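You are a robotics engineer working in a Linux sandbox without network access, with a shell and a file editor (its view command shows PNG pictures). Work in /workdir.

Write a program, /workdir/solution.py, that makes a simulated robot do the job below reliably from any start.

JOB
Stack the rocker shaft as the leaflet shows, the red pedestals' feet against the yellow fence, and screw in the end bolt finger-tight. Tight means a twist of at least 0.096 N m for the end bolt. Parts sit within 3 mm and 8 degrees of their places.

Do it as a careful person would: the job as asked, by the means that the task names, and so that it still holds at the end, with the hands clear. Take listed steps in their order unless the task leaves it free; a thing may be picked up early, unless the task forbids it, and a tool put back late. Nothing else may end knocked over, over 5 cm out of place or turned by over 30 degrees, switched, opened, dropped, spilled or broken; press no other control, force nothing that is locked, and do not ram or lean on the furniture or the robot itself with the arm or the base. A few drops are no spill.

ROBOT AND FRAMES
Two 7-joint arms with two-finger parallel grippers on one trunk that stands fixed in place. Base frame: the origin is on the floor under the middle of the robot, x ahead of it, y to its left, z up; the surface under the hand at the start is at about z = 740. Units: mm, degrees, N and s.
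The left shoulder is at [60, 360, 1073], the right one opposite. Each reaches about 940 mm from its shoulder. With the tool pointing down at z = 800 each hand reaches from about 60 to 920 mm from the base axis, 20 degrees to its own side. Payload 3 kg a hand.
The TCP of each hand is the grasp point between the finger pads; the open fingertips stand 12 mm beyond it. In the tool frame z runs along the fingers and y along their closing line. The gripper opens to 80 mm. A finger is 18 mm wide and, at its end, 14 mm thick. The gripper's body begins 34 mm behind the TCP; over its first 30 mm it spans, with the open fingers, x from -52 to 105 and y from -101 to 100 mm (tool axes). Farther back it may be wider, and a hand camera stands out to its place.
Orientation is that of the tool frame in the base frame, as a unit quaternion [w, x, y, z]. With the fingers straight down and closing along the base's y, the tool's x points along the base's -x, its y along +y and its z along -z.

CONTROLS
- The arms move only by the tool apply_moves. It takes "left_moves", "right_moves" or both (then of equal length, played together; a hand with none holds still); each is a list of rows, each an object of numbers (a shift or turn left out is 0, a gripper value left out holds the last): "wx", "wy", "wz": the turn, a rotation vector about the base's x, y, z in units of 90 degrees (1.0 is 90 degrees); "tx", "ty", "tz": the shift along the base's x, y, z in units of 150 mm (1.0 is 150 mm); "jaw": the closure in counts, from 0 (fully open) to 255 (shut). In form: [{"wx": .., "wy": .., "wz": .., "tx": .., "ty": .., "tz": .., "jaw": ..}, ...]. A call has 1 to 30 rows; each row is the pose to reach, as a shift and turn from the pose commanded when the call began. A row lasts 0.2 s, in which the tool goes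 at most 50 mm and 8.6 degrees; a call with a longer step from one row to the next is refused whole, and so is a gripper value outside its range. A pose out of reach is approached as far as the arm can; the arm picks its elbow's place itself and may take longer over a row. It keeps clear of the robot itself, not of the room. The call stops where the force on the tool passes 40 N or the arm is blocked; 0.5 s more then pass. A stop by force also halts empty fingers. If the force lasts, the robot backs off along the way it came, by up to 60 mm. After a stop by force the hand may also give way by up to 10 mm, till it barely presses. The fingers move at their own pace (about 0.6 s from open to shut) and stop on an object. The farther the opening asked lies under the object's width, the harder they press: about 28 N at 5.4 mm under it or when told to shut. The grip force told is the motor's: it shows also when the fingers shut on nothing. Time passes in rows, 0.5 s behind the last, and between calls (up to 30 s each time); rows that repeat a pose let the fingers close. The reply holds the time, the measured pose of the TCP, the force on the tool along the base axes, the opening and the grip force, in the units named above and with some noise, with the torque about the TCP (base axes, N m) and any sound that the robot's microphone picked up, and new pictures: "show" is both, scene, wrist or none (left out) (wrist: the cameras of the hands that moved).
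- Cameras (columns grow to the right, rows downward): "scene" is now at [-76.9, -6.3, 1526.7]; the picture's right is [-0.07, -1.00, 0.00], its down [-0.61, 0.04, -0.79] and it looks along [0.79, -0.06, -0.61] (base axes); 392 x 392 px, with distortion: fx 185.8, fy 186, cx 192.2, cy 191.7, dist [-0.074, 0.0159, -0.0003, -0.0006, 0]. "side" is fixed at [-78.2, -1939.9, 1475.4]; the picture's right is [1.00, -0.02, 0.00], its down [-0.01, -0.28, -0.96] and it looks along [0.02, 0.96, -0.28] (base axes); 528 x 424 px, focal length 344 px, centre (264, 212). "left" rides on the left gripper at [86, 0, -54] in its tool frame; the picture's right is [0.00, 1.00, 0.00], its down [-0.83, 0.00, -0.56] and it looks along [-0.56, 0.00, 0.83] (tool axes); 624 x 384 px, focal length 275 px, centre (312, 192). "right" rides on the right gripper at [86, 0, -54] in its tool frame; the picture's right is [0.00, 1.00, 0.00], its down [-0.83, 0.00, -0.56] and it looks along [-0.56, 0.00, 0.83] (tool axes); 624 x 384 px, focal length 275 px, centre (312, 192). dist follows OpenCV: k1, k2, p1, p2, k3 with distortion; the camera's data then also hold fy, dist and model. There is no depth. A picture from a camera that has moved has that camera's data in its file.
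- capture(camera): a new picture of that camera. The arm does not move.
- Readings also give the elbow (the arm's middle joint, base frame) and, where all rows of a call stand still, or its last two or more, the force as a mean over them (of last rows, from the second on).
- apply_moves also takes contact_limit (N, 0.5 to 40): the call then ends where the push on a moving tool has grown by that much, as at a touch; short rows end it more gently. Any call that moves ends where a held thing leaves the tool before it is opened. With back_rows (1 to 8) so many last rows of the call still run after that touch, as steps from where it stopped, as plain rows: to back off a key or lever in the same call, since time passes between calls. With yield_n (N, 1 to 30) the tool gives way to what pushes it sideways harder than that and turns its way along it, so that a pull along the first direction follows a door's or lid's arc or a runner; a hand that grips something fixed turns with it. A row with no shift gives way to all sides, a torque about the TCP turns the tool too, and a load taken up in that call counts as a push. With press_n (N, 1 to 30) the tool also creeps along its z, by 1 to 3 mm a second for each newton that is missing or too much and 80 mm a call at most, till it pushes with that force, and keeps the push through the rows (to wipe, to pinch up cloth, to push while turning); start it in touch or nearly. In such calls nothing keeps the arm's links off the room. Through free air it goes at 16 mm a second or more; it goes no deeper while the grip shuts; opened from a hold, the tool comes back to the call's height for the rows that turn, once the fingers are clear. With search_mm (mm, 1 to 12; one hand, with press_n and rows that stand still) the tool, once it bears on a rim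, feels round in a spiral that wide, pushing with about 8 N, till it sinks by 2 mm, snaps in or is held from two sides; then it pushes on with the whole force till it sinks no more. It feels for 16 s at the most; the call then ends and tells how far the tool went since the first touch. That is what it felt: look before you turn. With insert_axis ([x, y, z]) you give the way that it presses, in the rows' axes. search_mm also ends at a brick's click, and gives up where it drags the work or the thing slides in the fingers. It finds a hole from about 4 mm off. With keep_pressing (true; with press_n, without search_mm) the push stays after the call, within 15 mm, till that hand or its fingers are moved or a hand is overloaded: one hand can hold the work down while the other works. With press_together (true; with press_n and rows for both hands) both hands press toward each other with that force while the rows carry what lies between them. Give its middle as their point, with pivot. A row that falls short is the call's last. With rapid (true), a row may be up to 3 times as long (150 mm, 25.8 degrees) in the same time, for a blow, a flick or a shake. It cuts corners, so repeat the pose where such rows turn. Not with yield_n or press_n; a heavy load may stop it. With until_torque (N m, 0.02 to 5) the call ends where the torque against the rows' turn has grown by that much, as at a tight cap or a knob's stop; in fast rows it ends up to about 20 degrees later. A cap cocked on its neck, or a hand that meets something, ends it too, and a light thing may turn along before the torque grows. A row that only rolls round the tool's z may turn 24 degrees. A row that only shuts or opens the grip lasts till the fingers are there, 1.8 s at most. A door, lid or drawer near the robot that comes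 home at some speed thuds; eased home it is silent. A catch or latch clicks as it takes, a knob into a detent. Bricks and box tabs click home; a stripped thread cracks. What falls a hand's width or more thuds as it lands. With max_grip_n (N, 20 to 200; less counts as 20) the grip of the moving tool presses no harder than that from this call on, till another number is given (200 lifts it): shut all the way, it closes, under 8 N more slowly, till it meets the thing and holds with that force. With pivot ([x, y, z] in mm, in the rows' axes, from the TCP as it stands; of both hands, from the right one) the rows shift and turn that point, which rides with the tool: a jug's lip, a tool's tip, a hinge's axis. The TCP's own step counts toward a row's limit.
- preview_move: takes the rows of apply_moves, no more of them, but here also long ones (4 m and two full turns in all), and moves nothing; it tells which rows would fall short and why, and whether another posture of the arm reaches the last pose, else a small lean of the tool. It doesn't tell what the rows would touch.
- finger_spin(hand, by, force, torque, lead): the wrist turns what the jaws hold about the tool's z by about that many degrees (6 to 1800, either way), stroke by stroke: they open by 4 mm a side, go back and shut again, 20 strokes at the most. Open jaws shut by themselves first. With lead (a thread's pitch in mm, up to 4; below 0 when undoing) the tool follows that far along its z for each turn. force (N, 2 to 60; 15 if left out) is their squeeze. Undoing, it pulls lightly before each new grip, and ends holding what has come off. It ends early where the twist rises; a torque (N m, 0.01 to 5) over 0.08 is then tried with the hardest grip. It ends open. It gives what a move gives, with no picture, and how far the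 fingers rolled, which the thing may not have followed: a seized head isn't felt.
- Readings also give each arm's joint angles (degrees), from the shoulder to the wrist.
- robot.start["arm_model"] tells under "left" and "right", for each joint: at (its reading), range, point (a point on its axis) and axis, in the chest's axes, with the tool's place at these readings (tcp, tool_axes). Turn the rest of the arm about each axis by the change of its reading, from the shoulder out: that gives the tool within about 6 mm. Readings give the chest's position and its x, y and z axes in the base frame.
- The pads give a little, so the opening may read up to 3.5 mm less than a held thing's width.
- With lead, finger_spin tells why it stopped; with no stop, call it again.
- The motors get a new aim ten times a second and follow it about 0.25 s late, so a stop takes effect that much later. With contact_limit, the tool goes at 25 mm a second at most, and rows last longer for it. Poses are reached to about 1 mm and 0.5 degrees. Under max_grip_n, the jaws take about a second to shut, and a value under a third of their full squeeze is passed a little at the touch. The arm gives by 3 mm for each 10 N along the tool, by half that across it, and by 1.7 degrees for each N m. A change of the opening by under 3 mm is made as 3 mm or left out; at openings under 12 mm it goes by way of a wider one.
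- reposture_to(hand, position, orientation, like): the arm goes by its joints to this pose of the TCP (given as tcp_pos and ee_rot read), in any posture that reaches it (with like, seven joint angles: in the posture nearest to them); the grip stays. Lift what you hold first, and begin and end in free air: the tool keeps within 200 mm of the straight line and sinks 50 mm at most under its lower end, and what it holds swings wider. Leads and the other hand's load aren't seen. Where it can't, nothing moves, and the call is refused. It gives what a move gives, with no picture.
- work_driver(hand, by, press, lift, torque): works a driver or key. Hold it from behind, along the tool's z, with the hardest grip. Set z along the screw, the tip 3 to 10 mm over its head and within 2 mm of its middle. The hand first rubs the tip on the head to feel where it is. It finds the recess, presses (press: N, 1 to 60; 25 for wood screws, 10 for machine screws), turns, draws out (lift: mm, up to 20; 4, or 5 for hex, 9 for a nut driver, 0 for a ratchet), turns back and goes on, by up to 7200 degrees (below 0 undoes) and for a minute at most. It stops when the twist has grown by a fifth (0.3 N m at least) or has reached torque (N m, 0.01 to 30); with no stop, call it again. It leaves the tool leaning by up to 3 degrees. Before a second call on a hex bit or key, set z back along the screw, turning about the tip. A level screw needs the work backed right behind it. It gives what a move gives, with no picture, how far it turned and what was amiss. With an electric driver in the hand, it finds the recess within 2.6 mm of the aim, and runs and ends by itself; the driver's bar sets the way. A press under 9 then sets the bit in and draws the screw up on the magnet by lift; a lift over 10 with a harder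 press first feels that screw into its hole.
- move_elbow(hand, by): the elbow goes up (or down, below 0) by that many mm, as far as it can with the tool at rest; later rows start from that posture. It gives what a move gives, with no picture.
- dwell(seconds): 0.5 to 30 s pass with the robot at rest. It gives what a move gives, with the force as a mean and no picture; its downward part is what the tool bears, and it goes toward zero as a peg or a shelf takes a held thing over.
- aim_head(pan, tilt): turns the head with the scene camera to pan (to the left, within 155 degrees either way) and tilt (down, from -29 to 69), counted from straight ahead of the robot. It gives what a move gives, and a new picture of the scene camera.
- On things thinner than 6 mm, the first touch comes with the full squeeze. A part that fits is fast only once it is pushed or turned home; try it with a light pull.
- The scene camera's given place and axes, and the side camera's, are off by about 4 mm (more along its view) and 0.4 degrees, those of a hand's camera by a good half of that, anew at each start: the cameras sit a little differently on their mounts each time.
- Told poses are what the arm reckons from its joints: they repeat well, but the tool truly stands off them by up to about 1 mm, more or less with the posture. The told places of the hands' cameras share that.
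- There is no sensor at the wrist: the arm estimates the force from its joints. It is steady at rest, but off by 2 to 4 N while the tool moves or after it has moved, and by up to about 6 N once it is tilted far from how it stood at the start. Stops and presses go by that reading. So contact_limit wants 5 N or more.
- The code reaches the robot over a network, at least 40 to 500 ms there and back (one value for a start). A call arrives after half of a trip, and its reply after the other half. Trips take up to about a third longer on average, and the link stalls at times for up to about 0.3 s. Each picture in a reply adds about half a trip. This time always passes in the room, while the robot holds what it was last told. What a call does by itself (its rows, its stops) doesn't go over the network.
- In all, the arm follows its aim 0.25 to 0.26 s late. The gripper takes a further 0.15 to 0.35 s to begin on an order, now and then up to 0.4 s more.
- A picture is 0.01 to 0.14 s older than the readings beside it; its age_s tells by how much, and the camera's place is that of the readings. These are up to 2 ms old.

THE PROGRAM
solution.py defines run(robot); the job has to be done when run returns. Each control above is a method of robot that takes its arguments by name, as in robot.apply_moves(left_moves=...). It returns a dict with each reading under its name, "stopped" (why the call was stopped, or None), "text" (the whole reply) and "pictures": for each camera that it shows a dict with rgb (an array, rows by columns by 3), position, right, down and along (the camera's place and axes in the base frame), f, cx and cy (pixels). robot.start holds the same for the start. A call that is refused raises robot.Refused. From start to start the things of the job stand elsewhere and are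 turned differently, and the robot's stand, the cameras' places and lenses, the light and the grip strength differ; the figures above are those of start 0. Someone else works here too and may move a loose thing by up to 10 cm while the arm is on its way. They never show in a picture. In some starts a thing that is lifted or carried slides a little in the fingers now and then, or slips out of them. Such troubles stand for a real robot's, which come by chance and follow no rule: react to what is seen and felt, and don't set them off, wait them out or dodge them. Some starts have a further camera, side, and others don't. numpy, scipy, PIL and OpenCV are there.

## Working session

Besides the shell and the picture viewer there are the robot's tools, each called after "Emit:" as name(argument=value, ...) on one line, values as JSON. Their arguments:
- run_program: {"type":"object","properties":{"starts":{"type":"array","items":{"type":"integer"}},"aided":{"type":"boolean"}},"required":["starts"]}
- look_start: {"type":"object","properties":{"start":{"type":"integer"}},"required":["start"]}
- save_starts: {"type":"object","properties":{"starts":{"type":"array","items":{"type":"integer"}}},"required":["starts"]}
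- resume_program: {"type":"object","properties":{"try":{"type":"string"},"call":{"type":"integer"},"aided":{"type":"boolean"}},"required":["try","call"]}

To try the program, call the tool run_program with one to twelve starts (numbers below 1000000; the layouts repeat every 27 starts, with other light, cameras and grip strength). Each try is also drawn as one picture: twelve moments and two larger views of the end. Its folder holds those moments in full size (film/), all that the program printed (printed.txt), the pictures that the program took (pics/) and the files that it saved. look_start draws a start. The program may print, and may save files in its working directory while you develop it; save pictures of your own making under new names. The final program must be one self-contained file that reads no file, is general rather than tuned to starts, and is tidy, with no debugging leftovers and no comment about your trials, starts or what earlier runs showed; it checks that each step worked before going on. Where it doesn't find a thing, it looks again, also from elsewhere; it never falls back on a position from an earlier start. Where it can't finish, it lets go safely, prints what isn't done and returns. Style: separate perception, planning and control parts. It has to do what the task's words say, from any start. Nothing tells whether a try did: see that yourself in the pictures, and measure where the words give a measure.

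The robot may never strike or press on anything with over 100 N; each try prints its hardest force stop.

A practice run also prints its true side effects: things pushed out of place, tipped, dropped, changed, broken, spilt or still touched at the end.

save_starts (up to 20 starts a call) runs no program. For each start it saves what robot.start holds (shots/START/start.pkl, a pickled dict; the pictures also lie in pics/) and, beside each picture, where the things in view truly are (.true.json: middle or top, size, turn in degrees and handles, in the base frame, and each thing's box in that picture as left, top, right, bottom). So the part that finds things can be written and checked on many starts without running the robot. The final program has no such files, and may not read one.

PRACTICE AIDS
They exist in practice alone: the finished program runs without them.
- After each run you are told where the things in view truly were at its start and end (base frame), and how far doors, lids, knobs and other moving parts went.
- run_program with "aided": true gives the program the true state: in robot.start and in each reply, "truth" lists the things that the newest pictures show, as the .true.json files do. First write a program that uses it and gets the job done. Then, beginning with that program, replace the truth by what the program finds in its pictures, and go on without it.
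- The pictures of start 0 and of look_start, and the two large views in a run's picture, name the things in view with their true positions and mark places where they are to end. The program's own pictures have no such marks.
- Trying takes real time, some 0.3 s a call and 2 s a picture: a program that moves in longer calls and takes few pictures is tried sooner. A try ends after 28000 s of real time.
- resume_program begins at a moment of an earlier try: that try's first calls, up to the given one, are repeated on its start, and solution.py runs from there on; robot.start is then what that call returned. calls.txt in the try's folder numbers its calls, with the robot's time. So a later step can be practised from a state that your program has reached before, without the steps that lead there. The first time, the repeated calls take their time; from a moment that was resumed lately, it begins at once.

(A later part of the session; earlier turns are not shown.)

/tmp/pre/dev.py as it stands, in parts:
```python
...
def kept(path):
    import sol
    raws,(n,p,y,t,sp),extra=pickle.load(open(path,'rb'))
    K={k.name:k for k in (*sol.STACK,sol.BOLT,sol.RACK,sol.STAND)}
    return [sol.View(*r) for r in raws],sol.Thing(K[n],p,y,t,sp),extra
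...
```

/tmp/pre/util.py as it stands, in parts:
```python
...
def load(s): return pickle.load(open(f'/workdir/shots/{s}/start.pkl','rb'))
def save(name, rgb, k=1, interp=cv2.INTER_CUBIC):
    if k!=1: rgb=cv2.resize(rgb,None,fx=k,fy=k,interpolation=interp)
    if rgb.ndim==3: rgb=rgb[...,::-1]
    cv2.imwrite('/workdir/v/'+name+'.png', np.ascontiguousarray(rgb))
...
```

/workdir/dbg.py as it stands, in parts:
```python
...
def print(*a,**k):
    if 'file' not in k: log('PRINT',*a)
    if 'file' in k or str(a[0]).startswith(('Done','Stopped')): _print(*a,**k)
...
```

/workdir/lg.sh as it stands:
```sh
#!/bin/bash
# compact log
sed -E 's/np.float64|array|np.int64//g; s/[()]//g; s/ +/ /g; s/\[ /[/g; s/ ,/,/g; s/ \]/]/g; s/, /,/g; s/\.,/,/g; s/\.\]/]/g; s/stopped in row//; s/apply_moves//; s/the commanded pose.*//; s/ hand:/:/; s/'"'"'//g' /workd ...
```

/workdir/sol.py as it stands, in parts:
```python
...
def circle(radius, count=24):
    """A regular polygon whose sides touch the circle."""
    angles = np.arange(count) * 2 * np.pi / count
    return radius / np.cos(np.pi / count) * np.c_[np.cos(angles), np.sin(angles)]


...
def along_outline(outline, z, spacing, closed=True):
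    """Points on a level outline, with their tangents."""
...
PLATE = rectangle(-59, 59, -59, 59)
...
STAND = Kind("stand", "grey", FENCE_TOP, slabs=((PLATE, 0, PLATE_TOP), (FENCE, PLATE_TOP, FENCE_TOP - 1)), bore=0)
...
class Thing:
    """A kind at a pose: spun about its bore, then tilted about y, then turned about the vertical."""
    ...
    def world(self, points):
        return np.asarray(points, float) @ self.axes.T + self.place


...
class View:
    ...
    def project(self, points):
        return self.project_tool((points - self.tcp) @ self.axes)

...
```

Emit:
run_program(starts=[295,270,272,274,290,293,285,294])

```text
start 295: the program ran to its end; ended at 1720 s after 711 calls; force stops 1, the hardest at 40 N; side effects: none; picture: runs/042_start295/film.png
truly, at the start (base frame, mm): exhaust rocker middle [472.0, 53.0, 747.0], turned -165.0 degrees; rocker pedestal middle [597.0, -105.0, 749.0], turned 47.0 degrees; intake rocker middle [610.0, -38.0, 747.0], turned -5.0 degrees; spacer spring middle [646.0, -333.0, 750.0], turned 97.0 degrees; intake rocker middle [648.0, 140.0, 747.0], turned 151.0 degrees; rocker pedestal middle [736.0, -193.0, 749.0], turned 123.0 degrees; exhaust rocker middle [638.0, 46.0, 747.0], turned 76.0 degrees; copper ring middle [444.0, -72.0, 766.0], turned -57.0 degrees; oil feed banjo middle [814.0, -108.0, 745.0], turned 8.0 degrees; copper ring middle [468.0, -115.0, 766.0], turned -66.0 degrees; exhaust rocker middle [736.0, 85.0, 747.0], turned -71.0 degrees; rocker pedestal middle [818.0, -178.0, 749.0], turned -109.0 degrees; intake rocker middle [729.0, 194.0, 747.0], turned -78.0 degrees; spacer spring middle [751.0, -265.0, 750.0], turned 113.0 degrees; intake rocker middle [833.0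, 14.0, 747.0], turned -98.0 degrees; rocker pedestal middle [699.0, -297.0, 749.0], turned -95.0 degrees
truly, at the end (base frame, mm): exhaust rocker middle [708.0, -55.0, 879.0], turned -89.0 degrees; rocker pedestal middle [718.0, -50.0, 797.0], turned -90.0 degrees; intake rocker middle [708.0, -55.0, 979.0], turned -90.0 degrees; intake rocker middle [708.0, -55.0, 813.0], turned -89.0 degrees; rocker pedestal middle [718.0, -50.0, 863.0], turned -90.0 degrees; exhaust rocker middle [708.0, -55.0, 781.0], turned -88.0 degrees; exhaust rocker middle [709.0, -55.0, 913.0], turned -88.0 degrees; rocker pedestal middle [718.0, -50.0, 995.0], turned -90.0 degrees; intake rocker middle [708.0, -55.0, 945.0], turned -89.0 degrees; intake rocker middle [708.0, -55.0, 847.0], turned -88.0 degrees; rocker pedestal middle [718.0, -50.0, 929.0], turned -91.0 degrees; exhaust rocker middle [708.0, -55.0, 1011.0], turned -91.0 degrees; thrust washer middle [710.0, -50.0, 1020.0], turned -85.0 degrees; end bolt middle [710.0, -50.0, 1024.0], turned 150.0 degrees; file-fit piston ring middle [330.0, 750.0, 901.0], turned 177.0 degrees
Done: the shaft is stacked and its end bolt is tight.

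start 270: the program ran to its end; ended at 2107 s after 835 calls; force stops 0; side effects: none; picture: runs/042_start270/film.png
truly, at the start (base frame, mm): exhaust rocker middle [592.0, 214.0, 747.0], turned 85.0 degrees; rocker pedestal middle [576.0, -24.0, 749.0], turned 175.0 degrees; intake rocker middle [579.0, 64.0, 747.0], turned 135.0 degrees; spacer spring middle [803.0, -254.0, 750.0], turned 45.0 degrees; intake rocker middle [641.0, 215.0, 747.0], turned 85.0 degrees; rocker pedestal middle [765.0, -148.0, 749.0], turned 169.0 degrees; exhaust rocker middle [674.0, 104.0, 747.0], turned -102.0 degrees; copper ring middle [605.0, -125.0, 766.0], turned -86.0 degrees; oil feed banjo middle [748.0, -243.0, 745.0], turned -11.0 degrees; copper ring middle [605.0, -175.0, 766.0], turned -95.0 degrees; exhaust rocker middle [744.0, 119.0, 747.0], turned -77.0 degrees; rocker pedestal middle [797.0, -1.0, 749.0], turned -74.0 degrees; intake rocker middle [742.0, 225.0, 747.0], turned -99.0 degrees; spacer spring middle [497.0, -66.0, 750.0], turned -146.0 degrees; intake rocker middle [834.0, 104.0, 747.0], turned -178.0 degrees; rocker pedestal middle [844.0, -166.0, 749.0], turned -173.0 degrees
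truly, at the end (base frame, mm): intake rocker middle [708.0, -5.0, 945.0], turned -91.0 degrees; rocker pedestal middle [718.0, 0.0, 797.0], turned -92.0 degrees; exhaust rocker middle [708.0, -5.0, 913.0], turned -90.0 degrees; exhaust rocker middle [708.0, -5.0, 879.0], turned -89.0 degrees; intake rocker middle [708.0, -5.0, 979.0], turned -91.0 degrees; intake rocker middle [709.0, -5.0, 813.0], turned -89.0 degrees; rocker pedestal middle [718.0, -1.0, 995.0], turned -92.0 degrees; exhaust rocker middle [708.0, -5.0, 1011.0], turned -92.0 degrees; file-fit piston ring middle [330.0, 800.0, 901.0], turned 177.0 degrees
Done: the shaft is stacked and its end bolt is tight.

start 272: the program ran to its end; ended at 1713 s after 693 calls; force stops 0; side effects: none; picture: runs/042_start272/film.png
truly, at the start (base frame, mm): exhaust rocker middle [620.0, 54.0, 747.0], turned -81.0 degrees; rocker pedestal middle [624.0, -96.0, 749.0], turned 119.0 degrees; intake rocker middle [469.0, 20.0, 747.0], turned -85.0 degrees; spacer spring middle [698.0, -319.0, 750.0], turned 128.0 degrees; intake rocker middle [644.0, 195.0, 747.0], turned -90.0 degrees; rocker pedestal middle [633.0, -266.0, 749.0], turned -69.0 degrees; exhaust rocker middle [675.0, 55.0, 747.0], turned -95.0 degrees; copper ring middle [519.0, -63.0, 766.0], turned -105.0 degrees; oil feed banjo middle [788.0, -370.0, 745.0], turned 151.0 degrees; copper ring middle [503.0, -110.0, 766.0], turned -114.0 degrees; exhaust rocker middle [747.0, 32.0, 747.0], turned 161.0 degrees; rocker pedestal middle [802.0, -122.0, 749.0], turned 123.0 degrees; intake rocker middle [735.0, 198.0, 747.0], turned 89.0 degrees; spacer spring middle [626.0, -422.0, 750.0], turned 129.0 degrees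; intake rocker middle [817.0, 5.0, 747.0], turned 95.0 degrees; rocker pedestal middle [719.0, -187.0, 749.0], turned -159.0 degrees
truly, at the end (base frame, mm): exhaust rocker middle [708.0, -55.0, 781.0], turned -87.0 degrees; rocker pedestal middle [718.0, -50.0, 797.0], turned -90.0 degrees; intake rocker middle [708.0, -55.0, 813.0], turned -89.0 degrees; intake rocker middle [708.0, -55.0, 847.0], turned -88.0 degrees; rocker pedestal middle [718.0, -50.0, 929.0], turned -89.0 degrees; exhaust rocker middle [708.0, -55.0, 913.0], turned -89.0 degrees; exhaust rocker middle [708.0, -55.0, 879.0], turned -89.0 degrees; rocker pedestal middle [718.0, -50.0, 995.0], turned -90.0 degrees; intake rocker middle [708.0, -55.0, 979.0], turned -90.0 degrees; intake rocker middle [709.0, -55.0, 945.0], turned -89.0 degrees; rocker pedestal middle [718.0, -50.0, 863.0], turned -90.0 degrees; exhaust rocker middle [708.0, -55.0, 1011.0], turned -90.0 degrees; end bolt middle [710.0, -50.0, 1024.0], turned -90.0 degrees; file-fit piston ring middle [330.0, 750.0, 901.0], turned 177.0 degrees
Done: the shaft is stacked and its end bolt is tight.

start 274: the program ran to its end; ended at 1710 s after 668 calls; force stops 0; side effects: none; picture: runs/042_start274/film.png
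truly, at the start (base frame, mm): exhaust rocker middle [464.0, 289.0, 747.0], turned 114.0 degrees; rocker pedestal middle [624.0, -25.0, 749.0], turned -87.0 degrees; intake rocker middle [488.0, 191.0, 747.0], turned 147.0 degrees; spacer spring middle [730.0, -161.0, 750.0], turned 54.0 degrees; intake rocker middle [564.0, 264.0, 747.0], turned -99.0 degrees; rocker pedestal middle [642.0, -113.0, 749.0], turned -56.0 degrees; exhaust rocker middle [615.0, 230.0, 747.0], turned -89.0 degrees; oil feed banjo middle [564.0, -232.0, 745.0], turned -152.0 degrees; exhaust rocker middle [758.0, 111.0, 747.0], turned -80.0 degrees; rocker pedestal middle [772.0, -31.0, 749.0], turned 171.0 degrees; intake rocker middle [685.0, 273.0, 747.0], turned 139.0 degrees; spacer spring middle [589.0, 107.0, 750.0], turned -170.0 degrees; intake rocker middle [839.0, 137.0, 747.0], turned -78.0 degrees; rocker pedestal middle [659.0, -225.0, 749.0], turned 97.0 degrees; exhaust rocker middle [792.0, 226.0, 747.0], turned -84.0 degrees; thrust washer middle [438.0, -32.0, 766.0], turned -71.0 degrees
truly, at the end (base frame, mm): exhaust rocker middle [658.0, 95.0, 913.0], turned -88.0 degrees; rocker pedestal middle [668.0, 100.0, 797.0], turned -89.0 degrees; intake rocker middle [658.0, 95.0, 813.0], turned -89.0 degrees; intake rocker middle [659.0, 95.0, 847.0], turned -89.0 degrees; exhaust rocker middle [658.0, 95.0, 879.0], turned -89.0 degrees; oil feed banjo middle [653.0, 99.0, 896.0], turned -89.0 degrees; exhaust rocker middle [658.0, 95.0, 1011.0], turned -90.0 degrees; rocker pedestal middle [668.0, 100.0, 995.0], turned -89.0 degrees; intake rocker middle [658.0, 95.0, 945.0], turned -88.0 degrees; intake rocker middle [658.0, 95.0, 979.0], turned -89.0 degrees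; rocker pedestal middle [668.0, 99.0, 929.0], turned -91.0 degrees; exhaust rocker middle [658.0, 95.0, 781.0], turned -90.0 degrees; thrust washer middle [660.0, 100.0, 1020.0], turned -103.0 degrees; end bolt middle [660.0, 100.0, 1024.0], turned 90.0 degrees; balancing scale tare button middle [470.0, 888.0, 1050.0], slid to -0.0 (shut 0.0, open 5.0); balancing scale switch middle [670.0, 908.0, 1037.0], turned to -0.0 degrees (shut 0.0, open 56.0)
truly, parts that move: balancing scale tare button slides from 0 (shut) to 5 (open) mm: -0 at the start, -0 to -0 on the way, -0 at the end; balancing scale switch turns from 0 (shut) to 56 (open) degrees: -0 at the start, -0 to -0 on the way, -0 at the end
Done: the shaft is stacked and its end bolt is tight.

start 290: the program ran to its end; ended at 1584 s after 649 calls; force stops 0; side effects: none; picture: runs/042_start290/film.png
truly, at the start (base frame, mm): exhaust rocker middle [511.0, 227.0, 747.0], turned 89.0 degrees; rocker pedestal middle [630.0, -135.0, 749.0], turned -9.0 degrees; intake rocker middle [554.0, -9.0, 747.0], turned -85.0 degrees; spacer spring middle [731.0, -143.0, 750.0], turned 107.0 degrees; intake rocker middle [572.0, 169.0, 747.0], turned -87.0 degrees; rocker pedestal middle [650.0, -239.0, 749.0], turned -76.0 degrees; exhaust rocker middle [621.0, 125.0, 747.0], turned -89.0 degrees; copper ring middle [549.0, -120.0, 766.0], turned -80.0 degrees; exhaust rocker middle [678.0, 102.0, 747.0], turned -112.0 degrees; rocker pedestal middle [762.0, -81.0, 749.0], turned 95.0 degrees; intake rocker middle [660.0, 234.0, 747.0], turned -104.0 degrees; spacer spring middle [780.0, -210.0, 750.0], turned 85.0 degrees; intake rocker middle [764.0, 6.0, 747.0], turned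 -117.0 degrees; rocker pedestal middle [725.0, -204.0, 749.0], turned -102.0 degrees; exhaust rocker middle [756.0, 245.0, 747.0], turned -97.0 degrees; end bolt middle [601.0, -364.0, 751.0], turned -13.0 degrees
truly, at the end (base frame, mm): exhaust rocker middle [658.0, -5.0, 879.0], turned -88.0 degrees; rocker pedestal middle [668.0, 0.0, 797.0], turned -90.0 degrees; intake rocker middle [658.0, -5.0, 979.0], turned -90.0 degrees; intake rocker middle [658.0, -5.0, 847.0], turned -88.0 degrees; rocker pedestal middle [668.0, 0.0, 929.0], turned -91.0 degrees; exhaust rocker middle [659.0, -5.0, 781.0], turned -89.0 degrees; exhaust rocker middle [658.0, -5.0, 913.0], turned -88.0 degrees; rocker pedestal middle [668.0, 0.0, 863.0], turned -91.0 degrees; intake rocker middle [658.0, -5.0, 945.0], turned -88.0 degrees; intake rocker middle [658.0, -5.0, 813.0], turned -89.0 degrees; rocker pedestal middle [668.0, 0.0, 995.0], turned -90.0 degrees; exhaust rocker middle [658.0, -5.0, 1011.0], turned -90.0 degrees; balancing scale switch middle [670.0, 808.0, 1037.0], turned to -0.0 degrees (shut 0.0, open 56.0)
truly, parts that move: balancing scale switch turns from 0 (shut) to 56 (open) degrees: -0 at the start, -0 to -0 on the way, -0 at the end
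Done: the shaft is stacked and its end bolt is tight.

start 293: the program ran to its end; ended at 1608 s after 655 calls; force stops 0; side effects: none; picture: runs/042_start293/film.png
truly, at the start (base frame, mm): exhaust rocker middle [516.0, 150.0, 747.0], turned 163.0 degrees; rocker pedestal middle [565.0, -44.0, 749.0], turned 72.0 degrees; intake rocker middle [503.0, 47.0, 747.0], turned 128.0 degrees; spacer spring middle [769.0, -457.0, 750.0], turned 177.0 degrees; intake rocker middle [608.0, 182.0, 747.0], turned -110.0 degrees; rocker pedestal middle [636.0, -138.0, 749.0], turned -106.0 degrees; exhaust rocker middle [592.0, 90.0, 747.0], turned -101.0 degrees; copper ring middle [477.0, -82.0, 766.0], turned -86.0 degrees; oil feed banjo middle [725.0, -352.0, 745.0], turned 177.0 degrees; copper ring middle [477.0, -132.0, 766.0], turned -95.0 degrees; exhaust rocker middle [694.0, 76.0, 747.0], turned 123.0 degrees; rocker pedestal middle [778.0, -238.0, 749.0], turned -7.0 degrees; intake rocker middle [685.0, 157.0, 747.0], turned -149.0 degrees; spacer spring middle [786.0, -168.0, 750.0], turned 178.0 degrees; intake rocker middle [774.0, 23.0, 747.0], turned 107.0 degrees; rocker pedestal middle [622.0, -235.0, 749.0], turned -3.0 degrees
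truly, at the end (base frame, mm): exhaust rocker middle [658.0, -55.0, 879.0], turned -88.0 degrees; rocker pedestal middle [668.0, -51.0, 797.0], turned -93.0 degrees; intake rocker middle [658.0, -55.0, 813.0], turned -88.0 degrees; intake rocker middle [658.0, -55.0, 847.0], turned -87.0 degrees; rocker pedestal middle [668.0, -50.0, 929.0], turned -88.0 degrees; exhaust rocker middle [659.0, -55.0, 781.0], turned -89.0 degrees; exhaust rocker middle [659.0, -55.0, 913.0], turned -88.0 degrees; rocker pedestal middle [668.0, -51.0, 995.0], turned -92.0 degrees; intake rocker middle [658.0, -55.0, 945.0], turned -89.0 degrees; intake rocker middle [658.0, -55.0, 979.0], turned -90.0 degrees; rocker pedestal middle [668.0, -50.0, 863.0], turned -91.0 degrees; exhaust rocker middle [658.0, -55.0, 1011.0], turned -92.0 degrees; thrust washer middle [660.0, -50.0, 1020.0], turned -122.0 degrees; end bolt middle [660.0, -50.0, 1024.0], turned 90.0 degrees; file-fit piston ring middle [280.0, 750.0, 901.0], turned 177.0 degrees
Done: the shaft is stacked and its end bolt is tight.

start 285: the program ran to its end; ended at 1874 s after 624 calls; force stops 0; side effects: none; picture: runs/042_start285/film.png
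truly, at the start (base frame, mm): exhaust rocker middle [491.0, 141.0, 747.0], turned -54.0 degrees; rocker pedestal middle [708.0, -100.0, 749.0], turned -159.0 degrees; intake rocker middle [540.0, 37.0, 747.0], turned -11.0 degrees; spacer spring middle [562.0, -43.0, 750.0], turned -122.0 degrees; intake rocker middle [593.0, 189.0, 747.0], turned -50.0 degrees; rocker pedestal middle [724.0, -287.0, 749.0], turned 25.0 degrees; exhaust rocker middle [618.0, 94.0, 747.0], turned -73.0 degrees; copper ring middle [591.0, -122.0, 766.0], turned -84.0 degrees; oil feed banjo middle [499.0, -218.0, 745.0], turned 115.0 degrees; copper ring middle [593.0, -172.0, 766.0], turned -93.0 degrees; exhaust rocker middle [733.0, 90.0, 747.0], turned -69.0 degrees; rocker pedestal middle [837.0, -136.0, 749.0], turned -16.0 degrees; intake rocker middle [760.0, 183.0, 747.0], turned 80.0 degrees; spacer spring middle [846.0, -28.0, 750.0], turned -93.0 degrees; intake rocker middle [829.0, 87.0, 747.0], turned 52.0 degrees; rocker pedestal middle [836.0, -222.0, 749.0], turned -97.0 degrees
truly, at the end (base frame, mm): exhaust rocker middle [709.0, -5.0, 879.0], turned -90.0 degrees; rocker pedestal middle [718.0, 0.0, 863.0], turned -91.0 degrees; intake rocker middle [709.0, -5.0, 813.0], turned -90.0 degrees; intake rocker middle [708.0, -5.0, 847.0], turned -88.0 degrees; rocker pedestal middle [724.0, -287.0, 749.0], turned 25.0 degrees; exhaust rocker middle [709.0, -5.0, 781.0], turned -89.0 degrees; copper ring middle [710.0, 0.0, 888.0], turned 146.0 degrees; oil feed banjo middle [661.0, 46.0, 757.0], turned -97.0 degrees; copper ring middle [481.0, -163.0, 742.0], turned -102.0 degrees; exhaust rocker middle [733.0, 90.0, 747.0], turned -69.0 degrees; rocker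 pedestal middle [718.0, 0.0, 797.0], turned -89.0 degrees; intake rocker middle [760.0, 183.0, 747.0], turned 80.0 degrees; spacer spring middle [843.0, -116.0, 750.0], turned -85.0 degrees; intake rocker middle [829.0, 87.0, 747.0], turned 52.0 degrees; rocker pedestal middle [836.0, -222.0, 749.0], turned -97.0 degrees; exhaust rocker middle [830.0, 200.0, 747.0], turned -89.0 degrees
Stopped because the brass banjo doesn't get to its place. Not done: fit the brass banjo, fit the copper ring, fit the black rocker, fit the red pedestal, fit the silver rocker, fit the blue spring, fit the silver rocker, fit the red pedestal, fit the black rocker, fit the black washer, fit the end bolt.

start 294: the program ran to its end; ended at 2728 s after 977 calls; force stops 0; side effects: none; picture: runs/042_start294/film.png
truly, at the start (base frame, mm): exhaust rocker middle [633.0, 186.0, 747.0], turned -3.0 degrees; rocker pedestal middle [751.0, -201.0, 749.0], turned 102.0 degrees; intake rocker middle [584.0, 41.0, 747.0], turned 16.0 degrees; spacer spring middle [852.0, -56.0, 750.0], turned 128.0 degrees; intake rocker middle [700.0, 162.0, 747.0], turned -92.0 degrees; rocker pedestal middle [746.0, -317.0, 749.0], turned -72.0 degrees; exhaust rocker middle [678.0, 47.0, 747.0], turned -73.0 degrees; copper ring middle [655.0, -175.0, 766.0], turned -86.0 degrees; oil feed banjo middle [632.0, -77.0, 745.0], turned 28.0 degrees; copper ring middle [655.0, -225.0, 766.0], turned -95.0 degrees; exhaust rocker middle [783.0, 61.0, 747.0], turned -59.0 degrees; rocker pedestal middle [838.0, -181.0, 749.0], turned -5.0 degrees; intake rocker middle [773.0, 216.0, 747.0], turned -106.0 degrees; spacer spring middle [553.0, -90.0, 750.0], turned 87.0 degrees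; intake rocker middle [862.0, 83.0, 747.0], turned 99.0 degrees; rocker pedestal middle [863.0, -280.0, 749.0], turned -24.0 degrees
truly, at the end (base frame, mm): exhaust rocker middle [758.0, -55.0, 913.0], turned -88.0 degrees; rocker pedestal middle [768.0, -50.0, 863.0], turned -91.0 degrees; intake rocker middle [758.0, -55.0, 813.0], turned -89.0 degrees; intake rocker middle [758.0, -55.0, 847.0], turned -88.0 degrees; rocker pedestal middle [768.0, -50.0, 929.0], turned -91.0 degrees; exhaust rocker middle [758.0, -55.0, 781.0], turned -90.0 degrees; oil feed banjo middle [753.0, -50.0, 896.0], turned -90.0 degrees; exhaust rocker middle [758.0, -55.0, 879.0], turned -88.0 degrees; rocker pedestal middle [768.0, -50.0, 797.0], turned -88.0 degrees; intake rocker middle [758.0, -55.0, 979.0], turned -90.0 degrees; intake rocker middle [758.0, -55.0, 945.0], turned -89.0 degrees; rocker pedestal middle [768.0, -50.0, 995.0], turned -90.0 degrees; exhaust rocker middle [758.0, -55.0, 1011.0], turned -90.0 degrees; balancing scale switch middle [770.0, 758.0, 1037.0], turned to -0.0 degrees (shut 0.0, open 56.0); file-fit piston ring middle [380.0, 750.0, 901.0], turned 177.0 degrees; file-fit piston ring middle [260.0, 750.0, 901.0], turned 179.0 degrees
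truly, parts that move: balancing scale switch turns from 0 (shut) to 56 (open) degrees: -0 at the start, -0 to -0 on the way, -0 at the end
Done: the shaft is stacked and its end bolt is tight.
```

```bash
cd /workdir; ./lg.sh 042_start285 | awk '/ACTION 8/{p=1} p' | cut -c1-230 | head -90
```

```text
[340 898] ACTION 8 brass banjo carry,right,brass banjo,[493.5,-221.5,753.5,162.5,0,0],room 30,open 40,[495,-165,740],0.0 1s
[347 915] table#67 brass banjo 1 s0.74 [492.4,-221.7,740],-156,0.0 moved [-1.1 -0.2 -0] err None
[348 919] table#68 brass banjo 2 s0.74 [492.6,-221.8,740],-156,0.0 moved [0.1 -0.1 -0] err None
[355 934] stop  5 [494.8 -164.6 753.9] [-1.2 -1.4 0.9] 25.5  8 right: the force on the tool changed by as much as was asked; the commanded 
[358 938] table#69 brass banjo 1 s0.75 [494.5,-164.6,740],-181,0.0 moved [-0.5 0.4 -0] err None
[360 944] ACTION 8 brass banjo stack,left,brass banjo,[494.5,-164.6,753.5,-0.8,0,0],room 30,open 40,None 0s
[367 963] table#70 brass banjo 1 s0.68 [495.7,-163.7,740],-180,0.0 moved [1.2 0.9 -0] err None
[368 967] table#71 brass banjo 2 s0.68 [495.6,-163.9,740],-179,0.0 moved [-0.1 -0.2 -0] err None
[374 982] stop  None [613.4 -25. 1062.8] [1.3 0.2 0.3] 0.0  3 left: the held thing left the tool; 
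[374 982] [heard: thud]
[374 982] PRINT Trouble: it slipped out of the fingers.
[391 1027] SURVEY#72 True 12 [709.9 -0.4 740] -0.1 {left: [709.7,-0.1,1019.5],right: [710.1,-0.6,1021.8]} [end bolt,[507.1,-259.5,741.2],44]
[391 1027] ACTION 8 brass banjo stack,right,brass banjo,[613,-190,767.5,-75,0,0],room 30,open 40,None 0s
[398 1072] table#73 brass banjo 1 s0.38 [593.7,-174.2,754],131,0.0 moved [-19.3 15.8 -0] err None
[398 1072] PRINT Trouble: the brass banjo needs another approach.
[401 1084] ACTION 8 brass banjo stack,left,brass banjo,[593.7,-174.2,767.5,-49.4,0,0],room 30,open 40,None 0s
[408 1102] table#74 brass banjo 1 s0.41 [596.7,-173,754],128,0.0 moved [3. 1.2 -0] err None
[409 1106] table#75 brass banjo 2 s0.41 [596.6,-173.8,754],-127,0.0 moved [-0.1 -0.8 0] err None
[409 1106] PRINT Trouble: the brass banjo needs another approach.
[411 1115] ACTION 8 brass banjo stack,right,brass banjo,[596.6,-173.8,767.5,53.2,0,0],room 30,open 40,None 0s
[418 1131] table#76 brass banjo 1 s0.42 [596.5,-170.8,754],-124,0.0 moved [-0.1 2.9 -0] err None
[419 1135] table#77 brass banjo 2 s0.42 [596.2,-170.3,754],130,0.0 moved [-0.3 0.5 -0] err None
[419 1135] PRINT Trouble: the brass banjo needs another approach.
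[421 1143] ACTION 8 brass banjo stack,right,brass banjo,[597.6,-172,769.1,-50.5,-15,0],room 30,open 40,None 0s
[424 1153] table#78 brass banjo 1 s0.42 [595.6,-172.6,754],122,0.0 moved [-0.6 -2.3 0] err None
[425 1157] table#79 brass banjo 2 s0.40 [595.5,-173,754],131,0.0 moved [-0.2 -0.4 0] err None
[429 1164] PRINT Trouble: the fingers didnt close on it.
[447 1231] SURVEY#80 True 12 [709.9 -0.4 740] -0.1 {left: [709.7,-0.1,1019.5],right: [710.1,-0.6,1021.8]} [end bolt,[507.6,-262,741.2],44]
[447 1231] ACTION 8 brass banjo carry,right,copper ring,[591.3,-187.5,772,135,0,0],room 30,open 36,[480,-165,740],0.0 5s
[454 1278] table#81 copper ring 1 s0.72 [590.8,-187.5,764],-1,0.0 moved [-0.5 0. -0] err None
[455 1281] table#82 copper ring 2 s0.73 [590.9,-187.6,764],4,0.0 moved [0.2 -0.1 -0] err None
[465 1300] table#83 copper ring 1 s0.84 [480.1,-164.2,740],0,0.0 moved [0.1 0.8 0] err None
[467 1305] ACTION 8 brass banjo stack,right,brass banjo,[612,-202,767.5,-76.5,0,0],room 30,open 40,None 0s
[470 1316] table#84 brass banjo 1 s0.00 None moved None err None
[470 1316] PRINT Trouble: the brass banjo isnt where it was.
[488 1369] SURVEY#85 True 12 [709.9 -0.4 740] -0.1 {left: [709.7,-0.1,1019.5],right: [710.1,-0.6,1021.8]} [end bolt,[507.4,-261.5,741.2],44]
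[488 1369] ACTION 8 brass banjo None 1s
[488 1369] PRINT Trouble: there is no way to get at the brass banjo.
[508 1446] SURVEY#86 True 12 [709.9 -0.4 740] -0.1 {left: [709.7,-0.1,1019.5],right: [710.1,-0.6,1021.8]} [copper ring,[620.6,-260.6,765.6],90,end bolt,[507.6,-261,741.2],44]
[508 1446] ACTION 8 brass banjo stack,right,brass banjo,[482.5,-163,753.5,4.5,0,0],room 30,open 40,None 0s
[514 1488] table#87 brass banjo 1 s0.44 [477.6,-165.2,740],-176,0.0 moved [-4.9 -2.2 -0] err None
[515 1492] table#88 brass banjo 2 s0.00 None moved None err None
[515 1492] PRINT Trouble: the brass banjo isnt where it was.
[532 1541] SURVEY#89 True 12 [709.9 -0.4 740] -0.1 {left: [709.7,-0.1,1019.5],right: [710.1,-0.6,1021.8]} [end bolt,[506.9,-262,741.2],44]
[532 1541] ACTION 8 brass banjo carry,left,brass banjo,[606.5,-120,767.5,-153.5,0,0],room 30,open 40,[510,165,740],0.0 1s
[538 1580] table#90 brass banjo 1 s0.00 None moved None err None
[538 1580] PRINT Trouble: the brass banjo isnt where it was.
[555 1625] SURVEY#91 True 12 [709.9 -0.4 740] -0.1 {left: [709.7,-0.1,1019.5],right: [710.1,-0.6,1021.8]} [copper ring,[625.4,-256.9,765.6],90,end bolt,[507.6,-261.5,741.2],44]
[555 1625] ACTION 8 brass banjo stack,right,brass banjo,[483,-162,753.5,12,0,0],room 30,open 40,None 0s
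[561 1668] table#92 brass banjo 1 s0.44 [477.2,-165.8,740],124,0.0 moved [-5.8 -3.8 -0] err None
[561 1668] PRINT Trouble: the brass banjo needs another approach.
[563 1676] ACTION 8 brass banjo stack,left,brass banjo,[477.2,-165.8,753.5,-55.5,0,0],room 30,open 40,None 0s
[570 1694] table#93 brass banjo 1 s0.51 [478.7,-161.2,740],110,0.0 moved [1.5 4.6 -0] err None
[571 1697] table#94 brass banjo 2 s0.45 [478.9,-161.3,740],146,0.0 moved [0.2 -0. -0] err None
[571 1697] PRINT Trouble: the brass banjo needs another approach.
[573 1705] ACTION 8 brass banjo stack,left,brass banjo,[478.9,-161.3,753.5,-33.7,0,0],room 30,open 40,None 0s
[575 1712] table#95 brass banjo 1 s0.51 [477.5,-162.1,740],164,0.0 moved [-1.4 -0.8 -0] err None
[576 1716] table#96 brass banjo 2 s0.44 [476.1,-162.9,740],82,0.0 moved [-1.3 -0.8 0] err None
[576 1716] PRINT Trouble: the brass banjo needs another approach.
[578 1725] ACTION 8 brass banjo stack,left,brass banjo,[476.1,-162.9,753.5,-97.7,0,0],room 30,open 40,None 0s
[580 1731] table#97 brass banjo 1 s0.53 [480.6,-160.8,740],72,0.0 moved [4.5 2.1 -0] err None
[581 1734] table#98 brass banjo 2 s0.46 [480.7,-160.6,740],-24,0.0 moved [0.1 0.1 -0] err None
[581 1734] PRINT Trouble: the brass banjo needs another approach.
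[583 1741] ACTION 8 brass banjo stack,right,brass banjo,[480.7,-160.6,753.5,155.7,0,0],room 30,open 40,None 0s
[590 1756] table#99 brass banjo 1 s0.42 [482.2,-165.7,740],-28,0.0 moved [1.5 -5.1 -0] err None
[591 1759] table#100 brass banjo 2 s0.37 [482.7,-165.9,740],-43,0.0 moved [0.5 -0.1 -0] err None
[595 1767] PRINT Trouble: the fingers didnt close on it.
[612 1815] SURVEY#101 True 12 [709.9 -0.4 740] -0.1 {left: [709.7,-0.1,1019.5],right: [710.1,-0.6,1021.8]} [copper ring,[624.4,-245.6,765.6],90,end bolt,[507.6,-262.5,741.2],44]
[612 1815] ACTION 8 brass banjo stack,right,brass banjo,[483.5,-161.5,753.5,75,0,0],room 30,open 40,None 0s
[619 1861] table#102 brass banjo 1 s0.00 None moved None err None
[619 1861] PRINT Trouble: the brass banjo isnt where it was.
[624 1874] PRINT Stopped because the brass banjo doesnt get to its place. Not done: fit the brass banjo,fit the copper ring,fit the black rocker,fit the red pedestal,fit the silver rocker,fit the blue spring,fit the silver rocker,
[624 1874] cpu 573.680217 rss 375
```

```bash
cd /workdir; for s in 295 270 272 274 290 293 294; do echo == $s; ./lg.sh 042_start$s | grep -E "PRINT|stop apply_moves None|MISS|SURVEY#[0-9]+ False" | cut -c1-200; done
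```

```text
== 295
[274 668] PRINT Trouble: it has slid in the fingers.
[386 887] PRINT Trouble: the fingers didnt close on it.
[448 1032] PRINT Trouble: it has slid in the fingers.
[540 1227] PRINT Trouble: it has slid in the fingers.
[561 1276] PRINT Trouble: it has slid in the fingers.
[711 1720] PRINT Done: the shaft is stacked and its end bolt is tight.
== 270
[48 159] PRINT Trouble: the red pedestal isnt where it was left.
[112 333] PRINT Trouble: it slipped out of the fingers.
[141 414] PRINT Trouble: the fingers didnt close on it.
[174 520] PRINT Trouble: it slipped out of the fingers.
[478 1209] PRINT Trouble: the fingers landed on something.
[534 1350] PRINT Trouble: it slipped out of the fingers.
[785 1857] PRINT Trouble: it has slid in the fingers.
[835 2107] PRINT Done: the shaft is stacked and its end bolt is tight.
== 272
[43 147] PRINT Trouble: the red pedestal isnt where it was left.
[109 351] PRINT Trouble: the silver rocker isnt where it was left.
[693 1713] PRINT Done: the shaft is stacked and its end bolt is tight.
== 274
[56 224] PRINT Trouble: the black rocker needs another approach.
[668 1710] PRINT Done: the shaft is stacked and its end bolt is tight.
== 290
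[427 956] PRINT Trouble: the blue spring needs another approach.
[431 973] PRINT Trouble: the blue spring isnt where it was.
[649 1584] PRINT Done: the shaft is stacked and its end bolt is tight.
== 293
[193 482] PRINT Trouble: the red pedestal needs another approach.
[655 1608] PRINT Done: the shaft is stacked and its end bolt is tight.
== 294
[163 495] PRINT Trouble: it slipped out of the fingers.
[269 783] PRINT Trouble: it slipped out of the fingers.
[319 929] PRINT Trouble: it has slid in the fingers.
[459 1274] PRINT Trouble: it slipped out of the fingers.
[489 1371] PRINT Trouble: it slipped out of the fingers.
[519 1469] PRINT Trouble: it slipped out of the fingers.
[847 2265] PRINT Trouble: it slipped out of the fingers.
[977 2728] PRINT Done: the shaft is stacked and its end bolt is tight.
```

View /workdir/runs/042_start285/film.png

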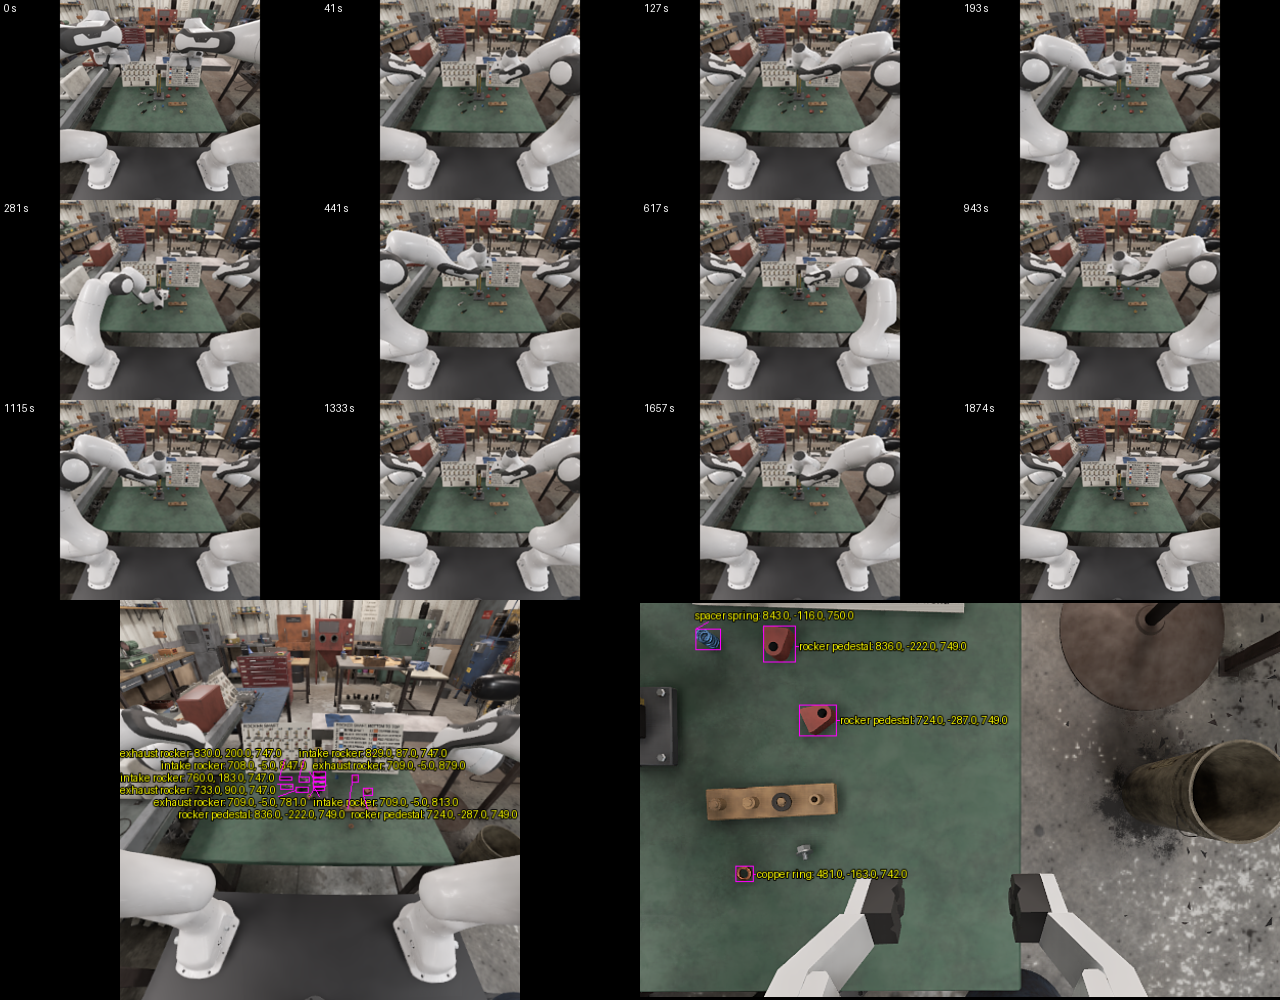

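```bash
cd /workdir; cat > t67.py <<'E'
from dev import *
from sol import *
import sys
V,st,n=kept(sys.argv[1]); p=np.array(eval(sys.argv[2]),float); print(st.place,n,len(V))
ims=[]
for v in V:
    c=v.project(p); print(v.eye,c)
    im=(255*(v.rgb/255)**.75).astype(np.uint8); R=50
    im=np.pad(im,((R*4,R*4),(R*4,R*4),(0,0))); x,y=np.clip(np.round(c).astype(int),-100,[700,480])+4*R
    ims.append(cv2.resize(im[y-R:y+R,x-R:x+R],(320,320),interpolation=cv2.INTER_CUBIC))
while len(ims)%5: ims.append(ims[0]*0)
save('near',np.vstack([np.hstack(ims[k:k+5]) for k in range(0,len(ims),5)]))
E
python t67.py runs/042_start285/072_survey.pkl '[661,46,757]'
```

```text
[709.88  -0.36 740.  ] 8 10
[ 561.19  199.94 1153.96] [417.66 122.86]
[ 730.65  200.77 1154.  ] [418.12 241.2 ]
[ 700.76   60.17 1164.  ] [320.41 220.11]
[ 698.17    0.33 1148.99] [279.25 175.02]
[ 758.87    0.28 1149.09] [280.2  216.36]
[ 557.99 -201.31 1152.55] [138.32 120.9 ]
[ 728.08 -200.81 1152.64] [137.27 240.36]
[ 698.09  -60.53 1162.43] [237.24 218.09]
[ 695.02   -1.54 1147.47] [277.99 171.95]
[ 755.55   -1.41 1147.35] [278.99 213.37]
```

View /workdir/v/near.png

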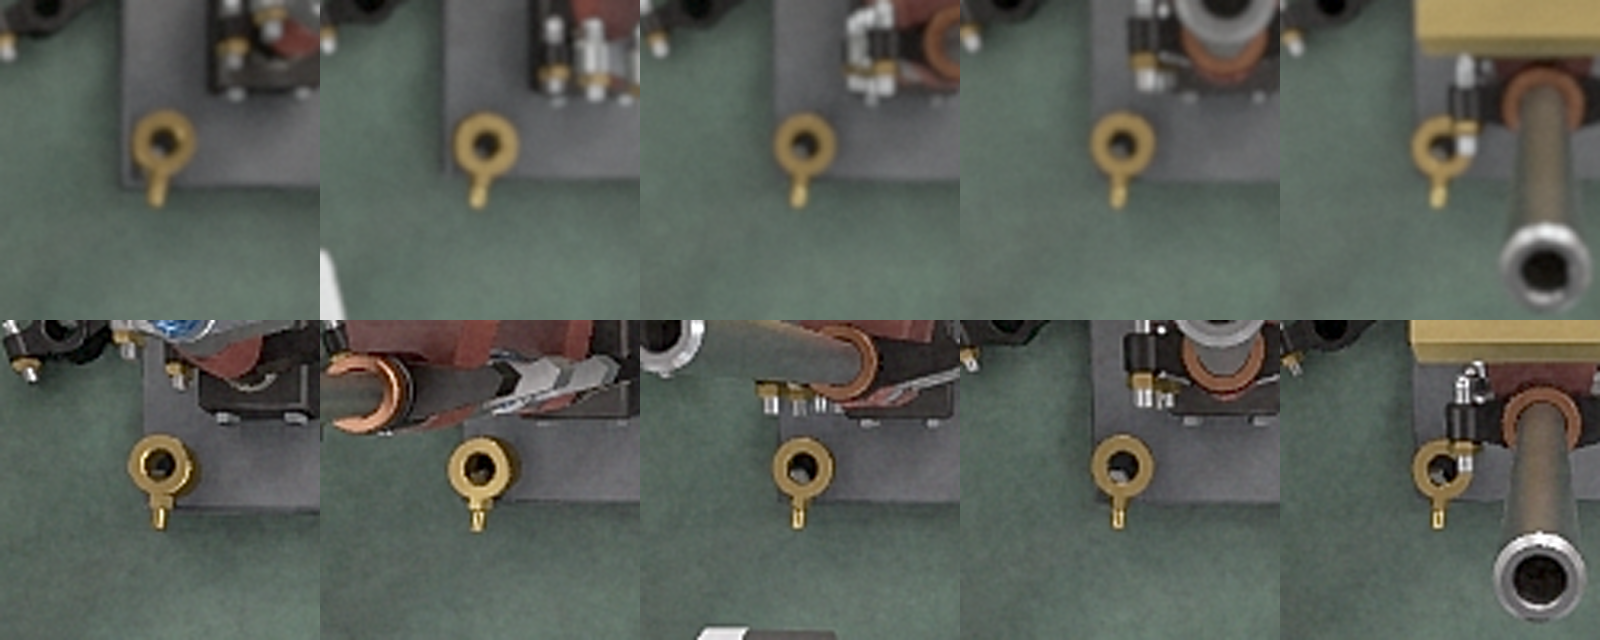

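```bash
cd /workdir; grep -h "held thing left" runs/0{3[2-9],4}*_start*/log.txt | sed -E 's/.*(None|[0-9]+) \[([^]]*)\] \[.*/\2/' | head -70 | tr '\n' ';'
```

```text
 622.7   63.5 1062.3; 656.9  186.5 1037.2; 583.5  248.2 1062. ; 510.1 -170.7  948. ;578.6 166.5 843.9; 752.2  -44.  1006.5; 550.8   79.2 1062.2; 581.6    4.3 1062.2; 641.4 -200.9 1062. ; 644.3 -155.8 1062.1; 634.4 -101.4 1062.2; 604.6 -127.2 1062.2; 618.  -154.1  969.9; 695.1  -92.9 1005.1; 700.   -93.7 1003.1; 698.5  -93.5 1003.4; 696.2  -92.1 1004.5; 694.1  -92.3 1005.8; 791.1 -265.9  976.1; 522.1   43.5 1062.3;481.9  24.1 795.8; 700.5 -279.9  793.2;563.9 -23.5 989.9;768.2  12.7 791.4;768.   15.  788.4;578.2 169.1 921.6; 460.  -160.6  843.6;598.4  88.6 892.9;495.2 179.8 932.2;575.6 -33.7 789.5; 635.6   -0.8 1061.9; 512.6 -165.4 1038.5;597.9 192.7 948.5; 591.8 -121.6 1036.8; 613.4  -25.  1062.8; 543.4 -149.9 1061.5;555.8 165.6 843.8; 643.1  -65.2 1062.2; 583.5  -43.1 1031.1; 650.8  -40.8 1061.4;784.4 228.8 842.7;
```

```bash
cd /workdir; cat > t68.py <<'E'
from dev import *
from sol import *
import sol,glob
# closest views of the plate
best=[]
for f in glob.glob('runs/042_start27[02]/*_shaft.pkl')+glob.glob('runs/042_start27[02]/*_table.pkl'):
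    raws,(n,p,y,t,sp),e=pickle.load(open(f,'rb'))
    c=np.array([710,0 if '270' in f else -50,750])
    if 'shaft' in f and p[2]<800 or 'table' in f and np.linalg.norm(p-c)<120: best.append(f)
best=sorted(best)[:9]; ims=[]
for f in best:
    V,t,_=kept(f); v=V[-1]; st=Thing(STAND,np.array([710,0 if '270' in f else -50,740.]))
    im=cv2.resize((255*(v.rgb/255)**.7).astype(np.uint8),None,fx=1,fy=1)
    for p in v.project(st.world(np.vstack([along_outline(PLATE*60/59,z,6)[0] for z in (0,10)]))): cv2.circle(im,tuple(np.round(p).astype(int).tolist()),0,(255,0,0),-1)
    ims.append(im)
while len(ims)%3: ims.append(ims[0]*0)
save('near',np.vstack([np.hstack(ims[k:k+3]) for k in range(0,len(ims),3)])); print(best)
E
python t68.py
```

```text
['runs/042_start270/005_table.pkl', 'runs/042_start270/006_table.pkl', 'runs/042_start270/012_shaft.pkl', 'runs/042_start270/013_shaft.pkl', 'runs/042_start270/014_shaft.pkl', 'runs/042_start270/015_shaft.pkl', 'runs/042_start270/028_shaft.pkl', 'runs/042_start270/029_shaft.pkl', 'runs/042_start270/034_shaft.pkl']
```

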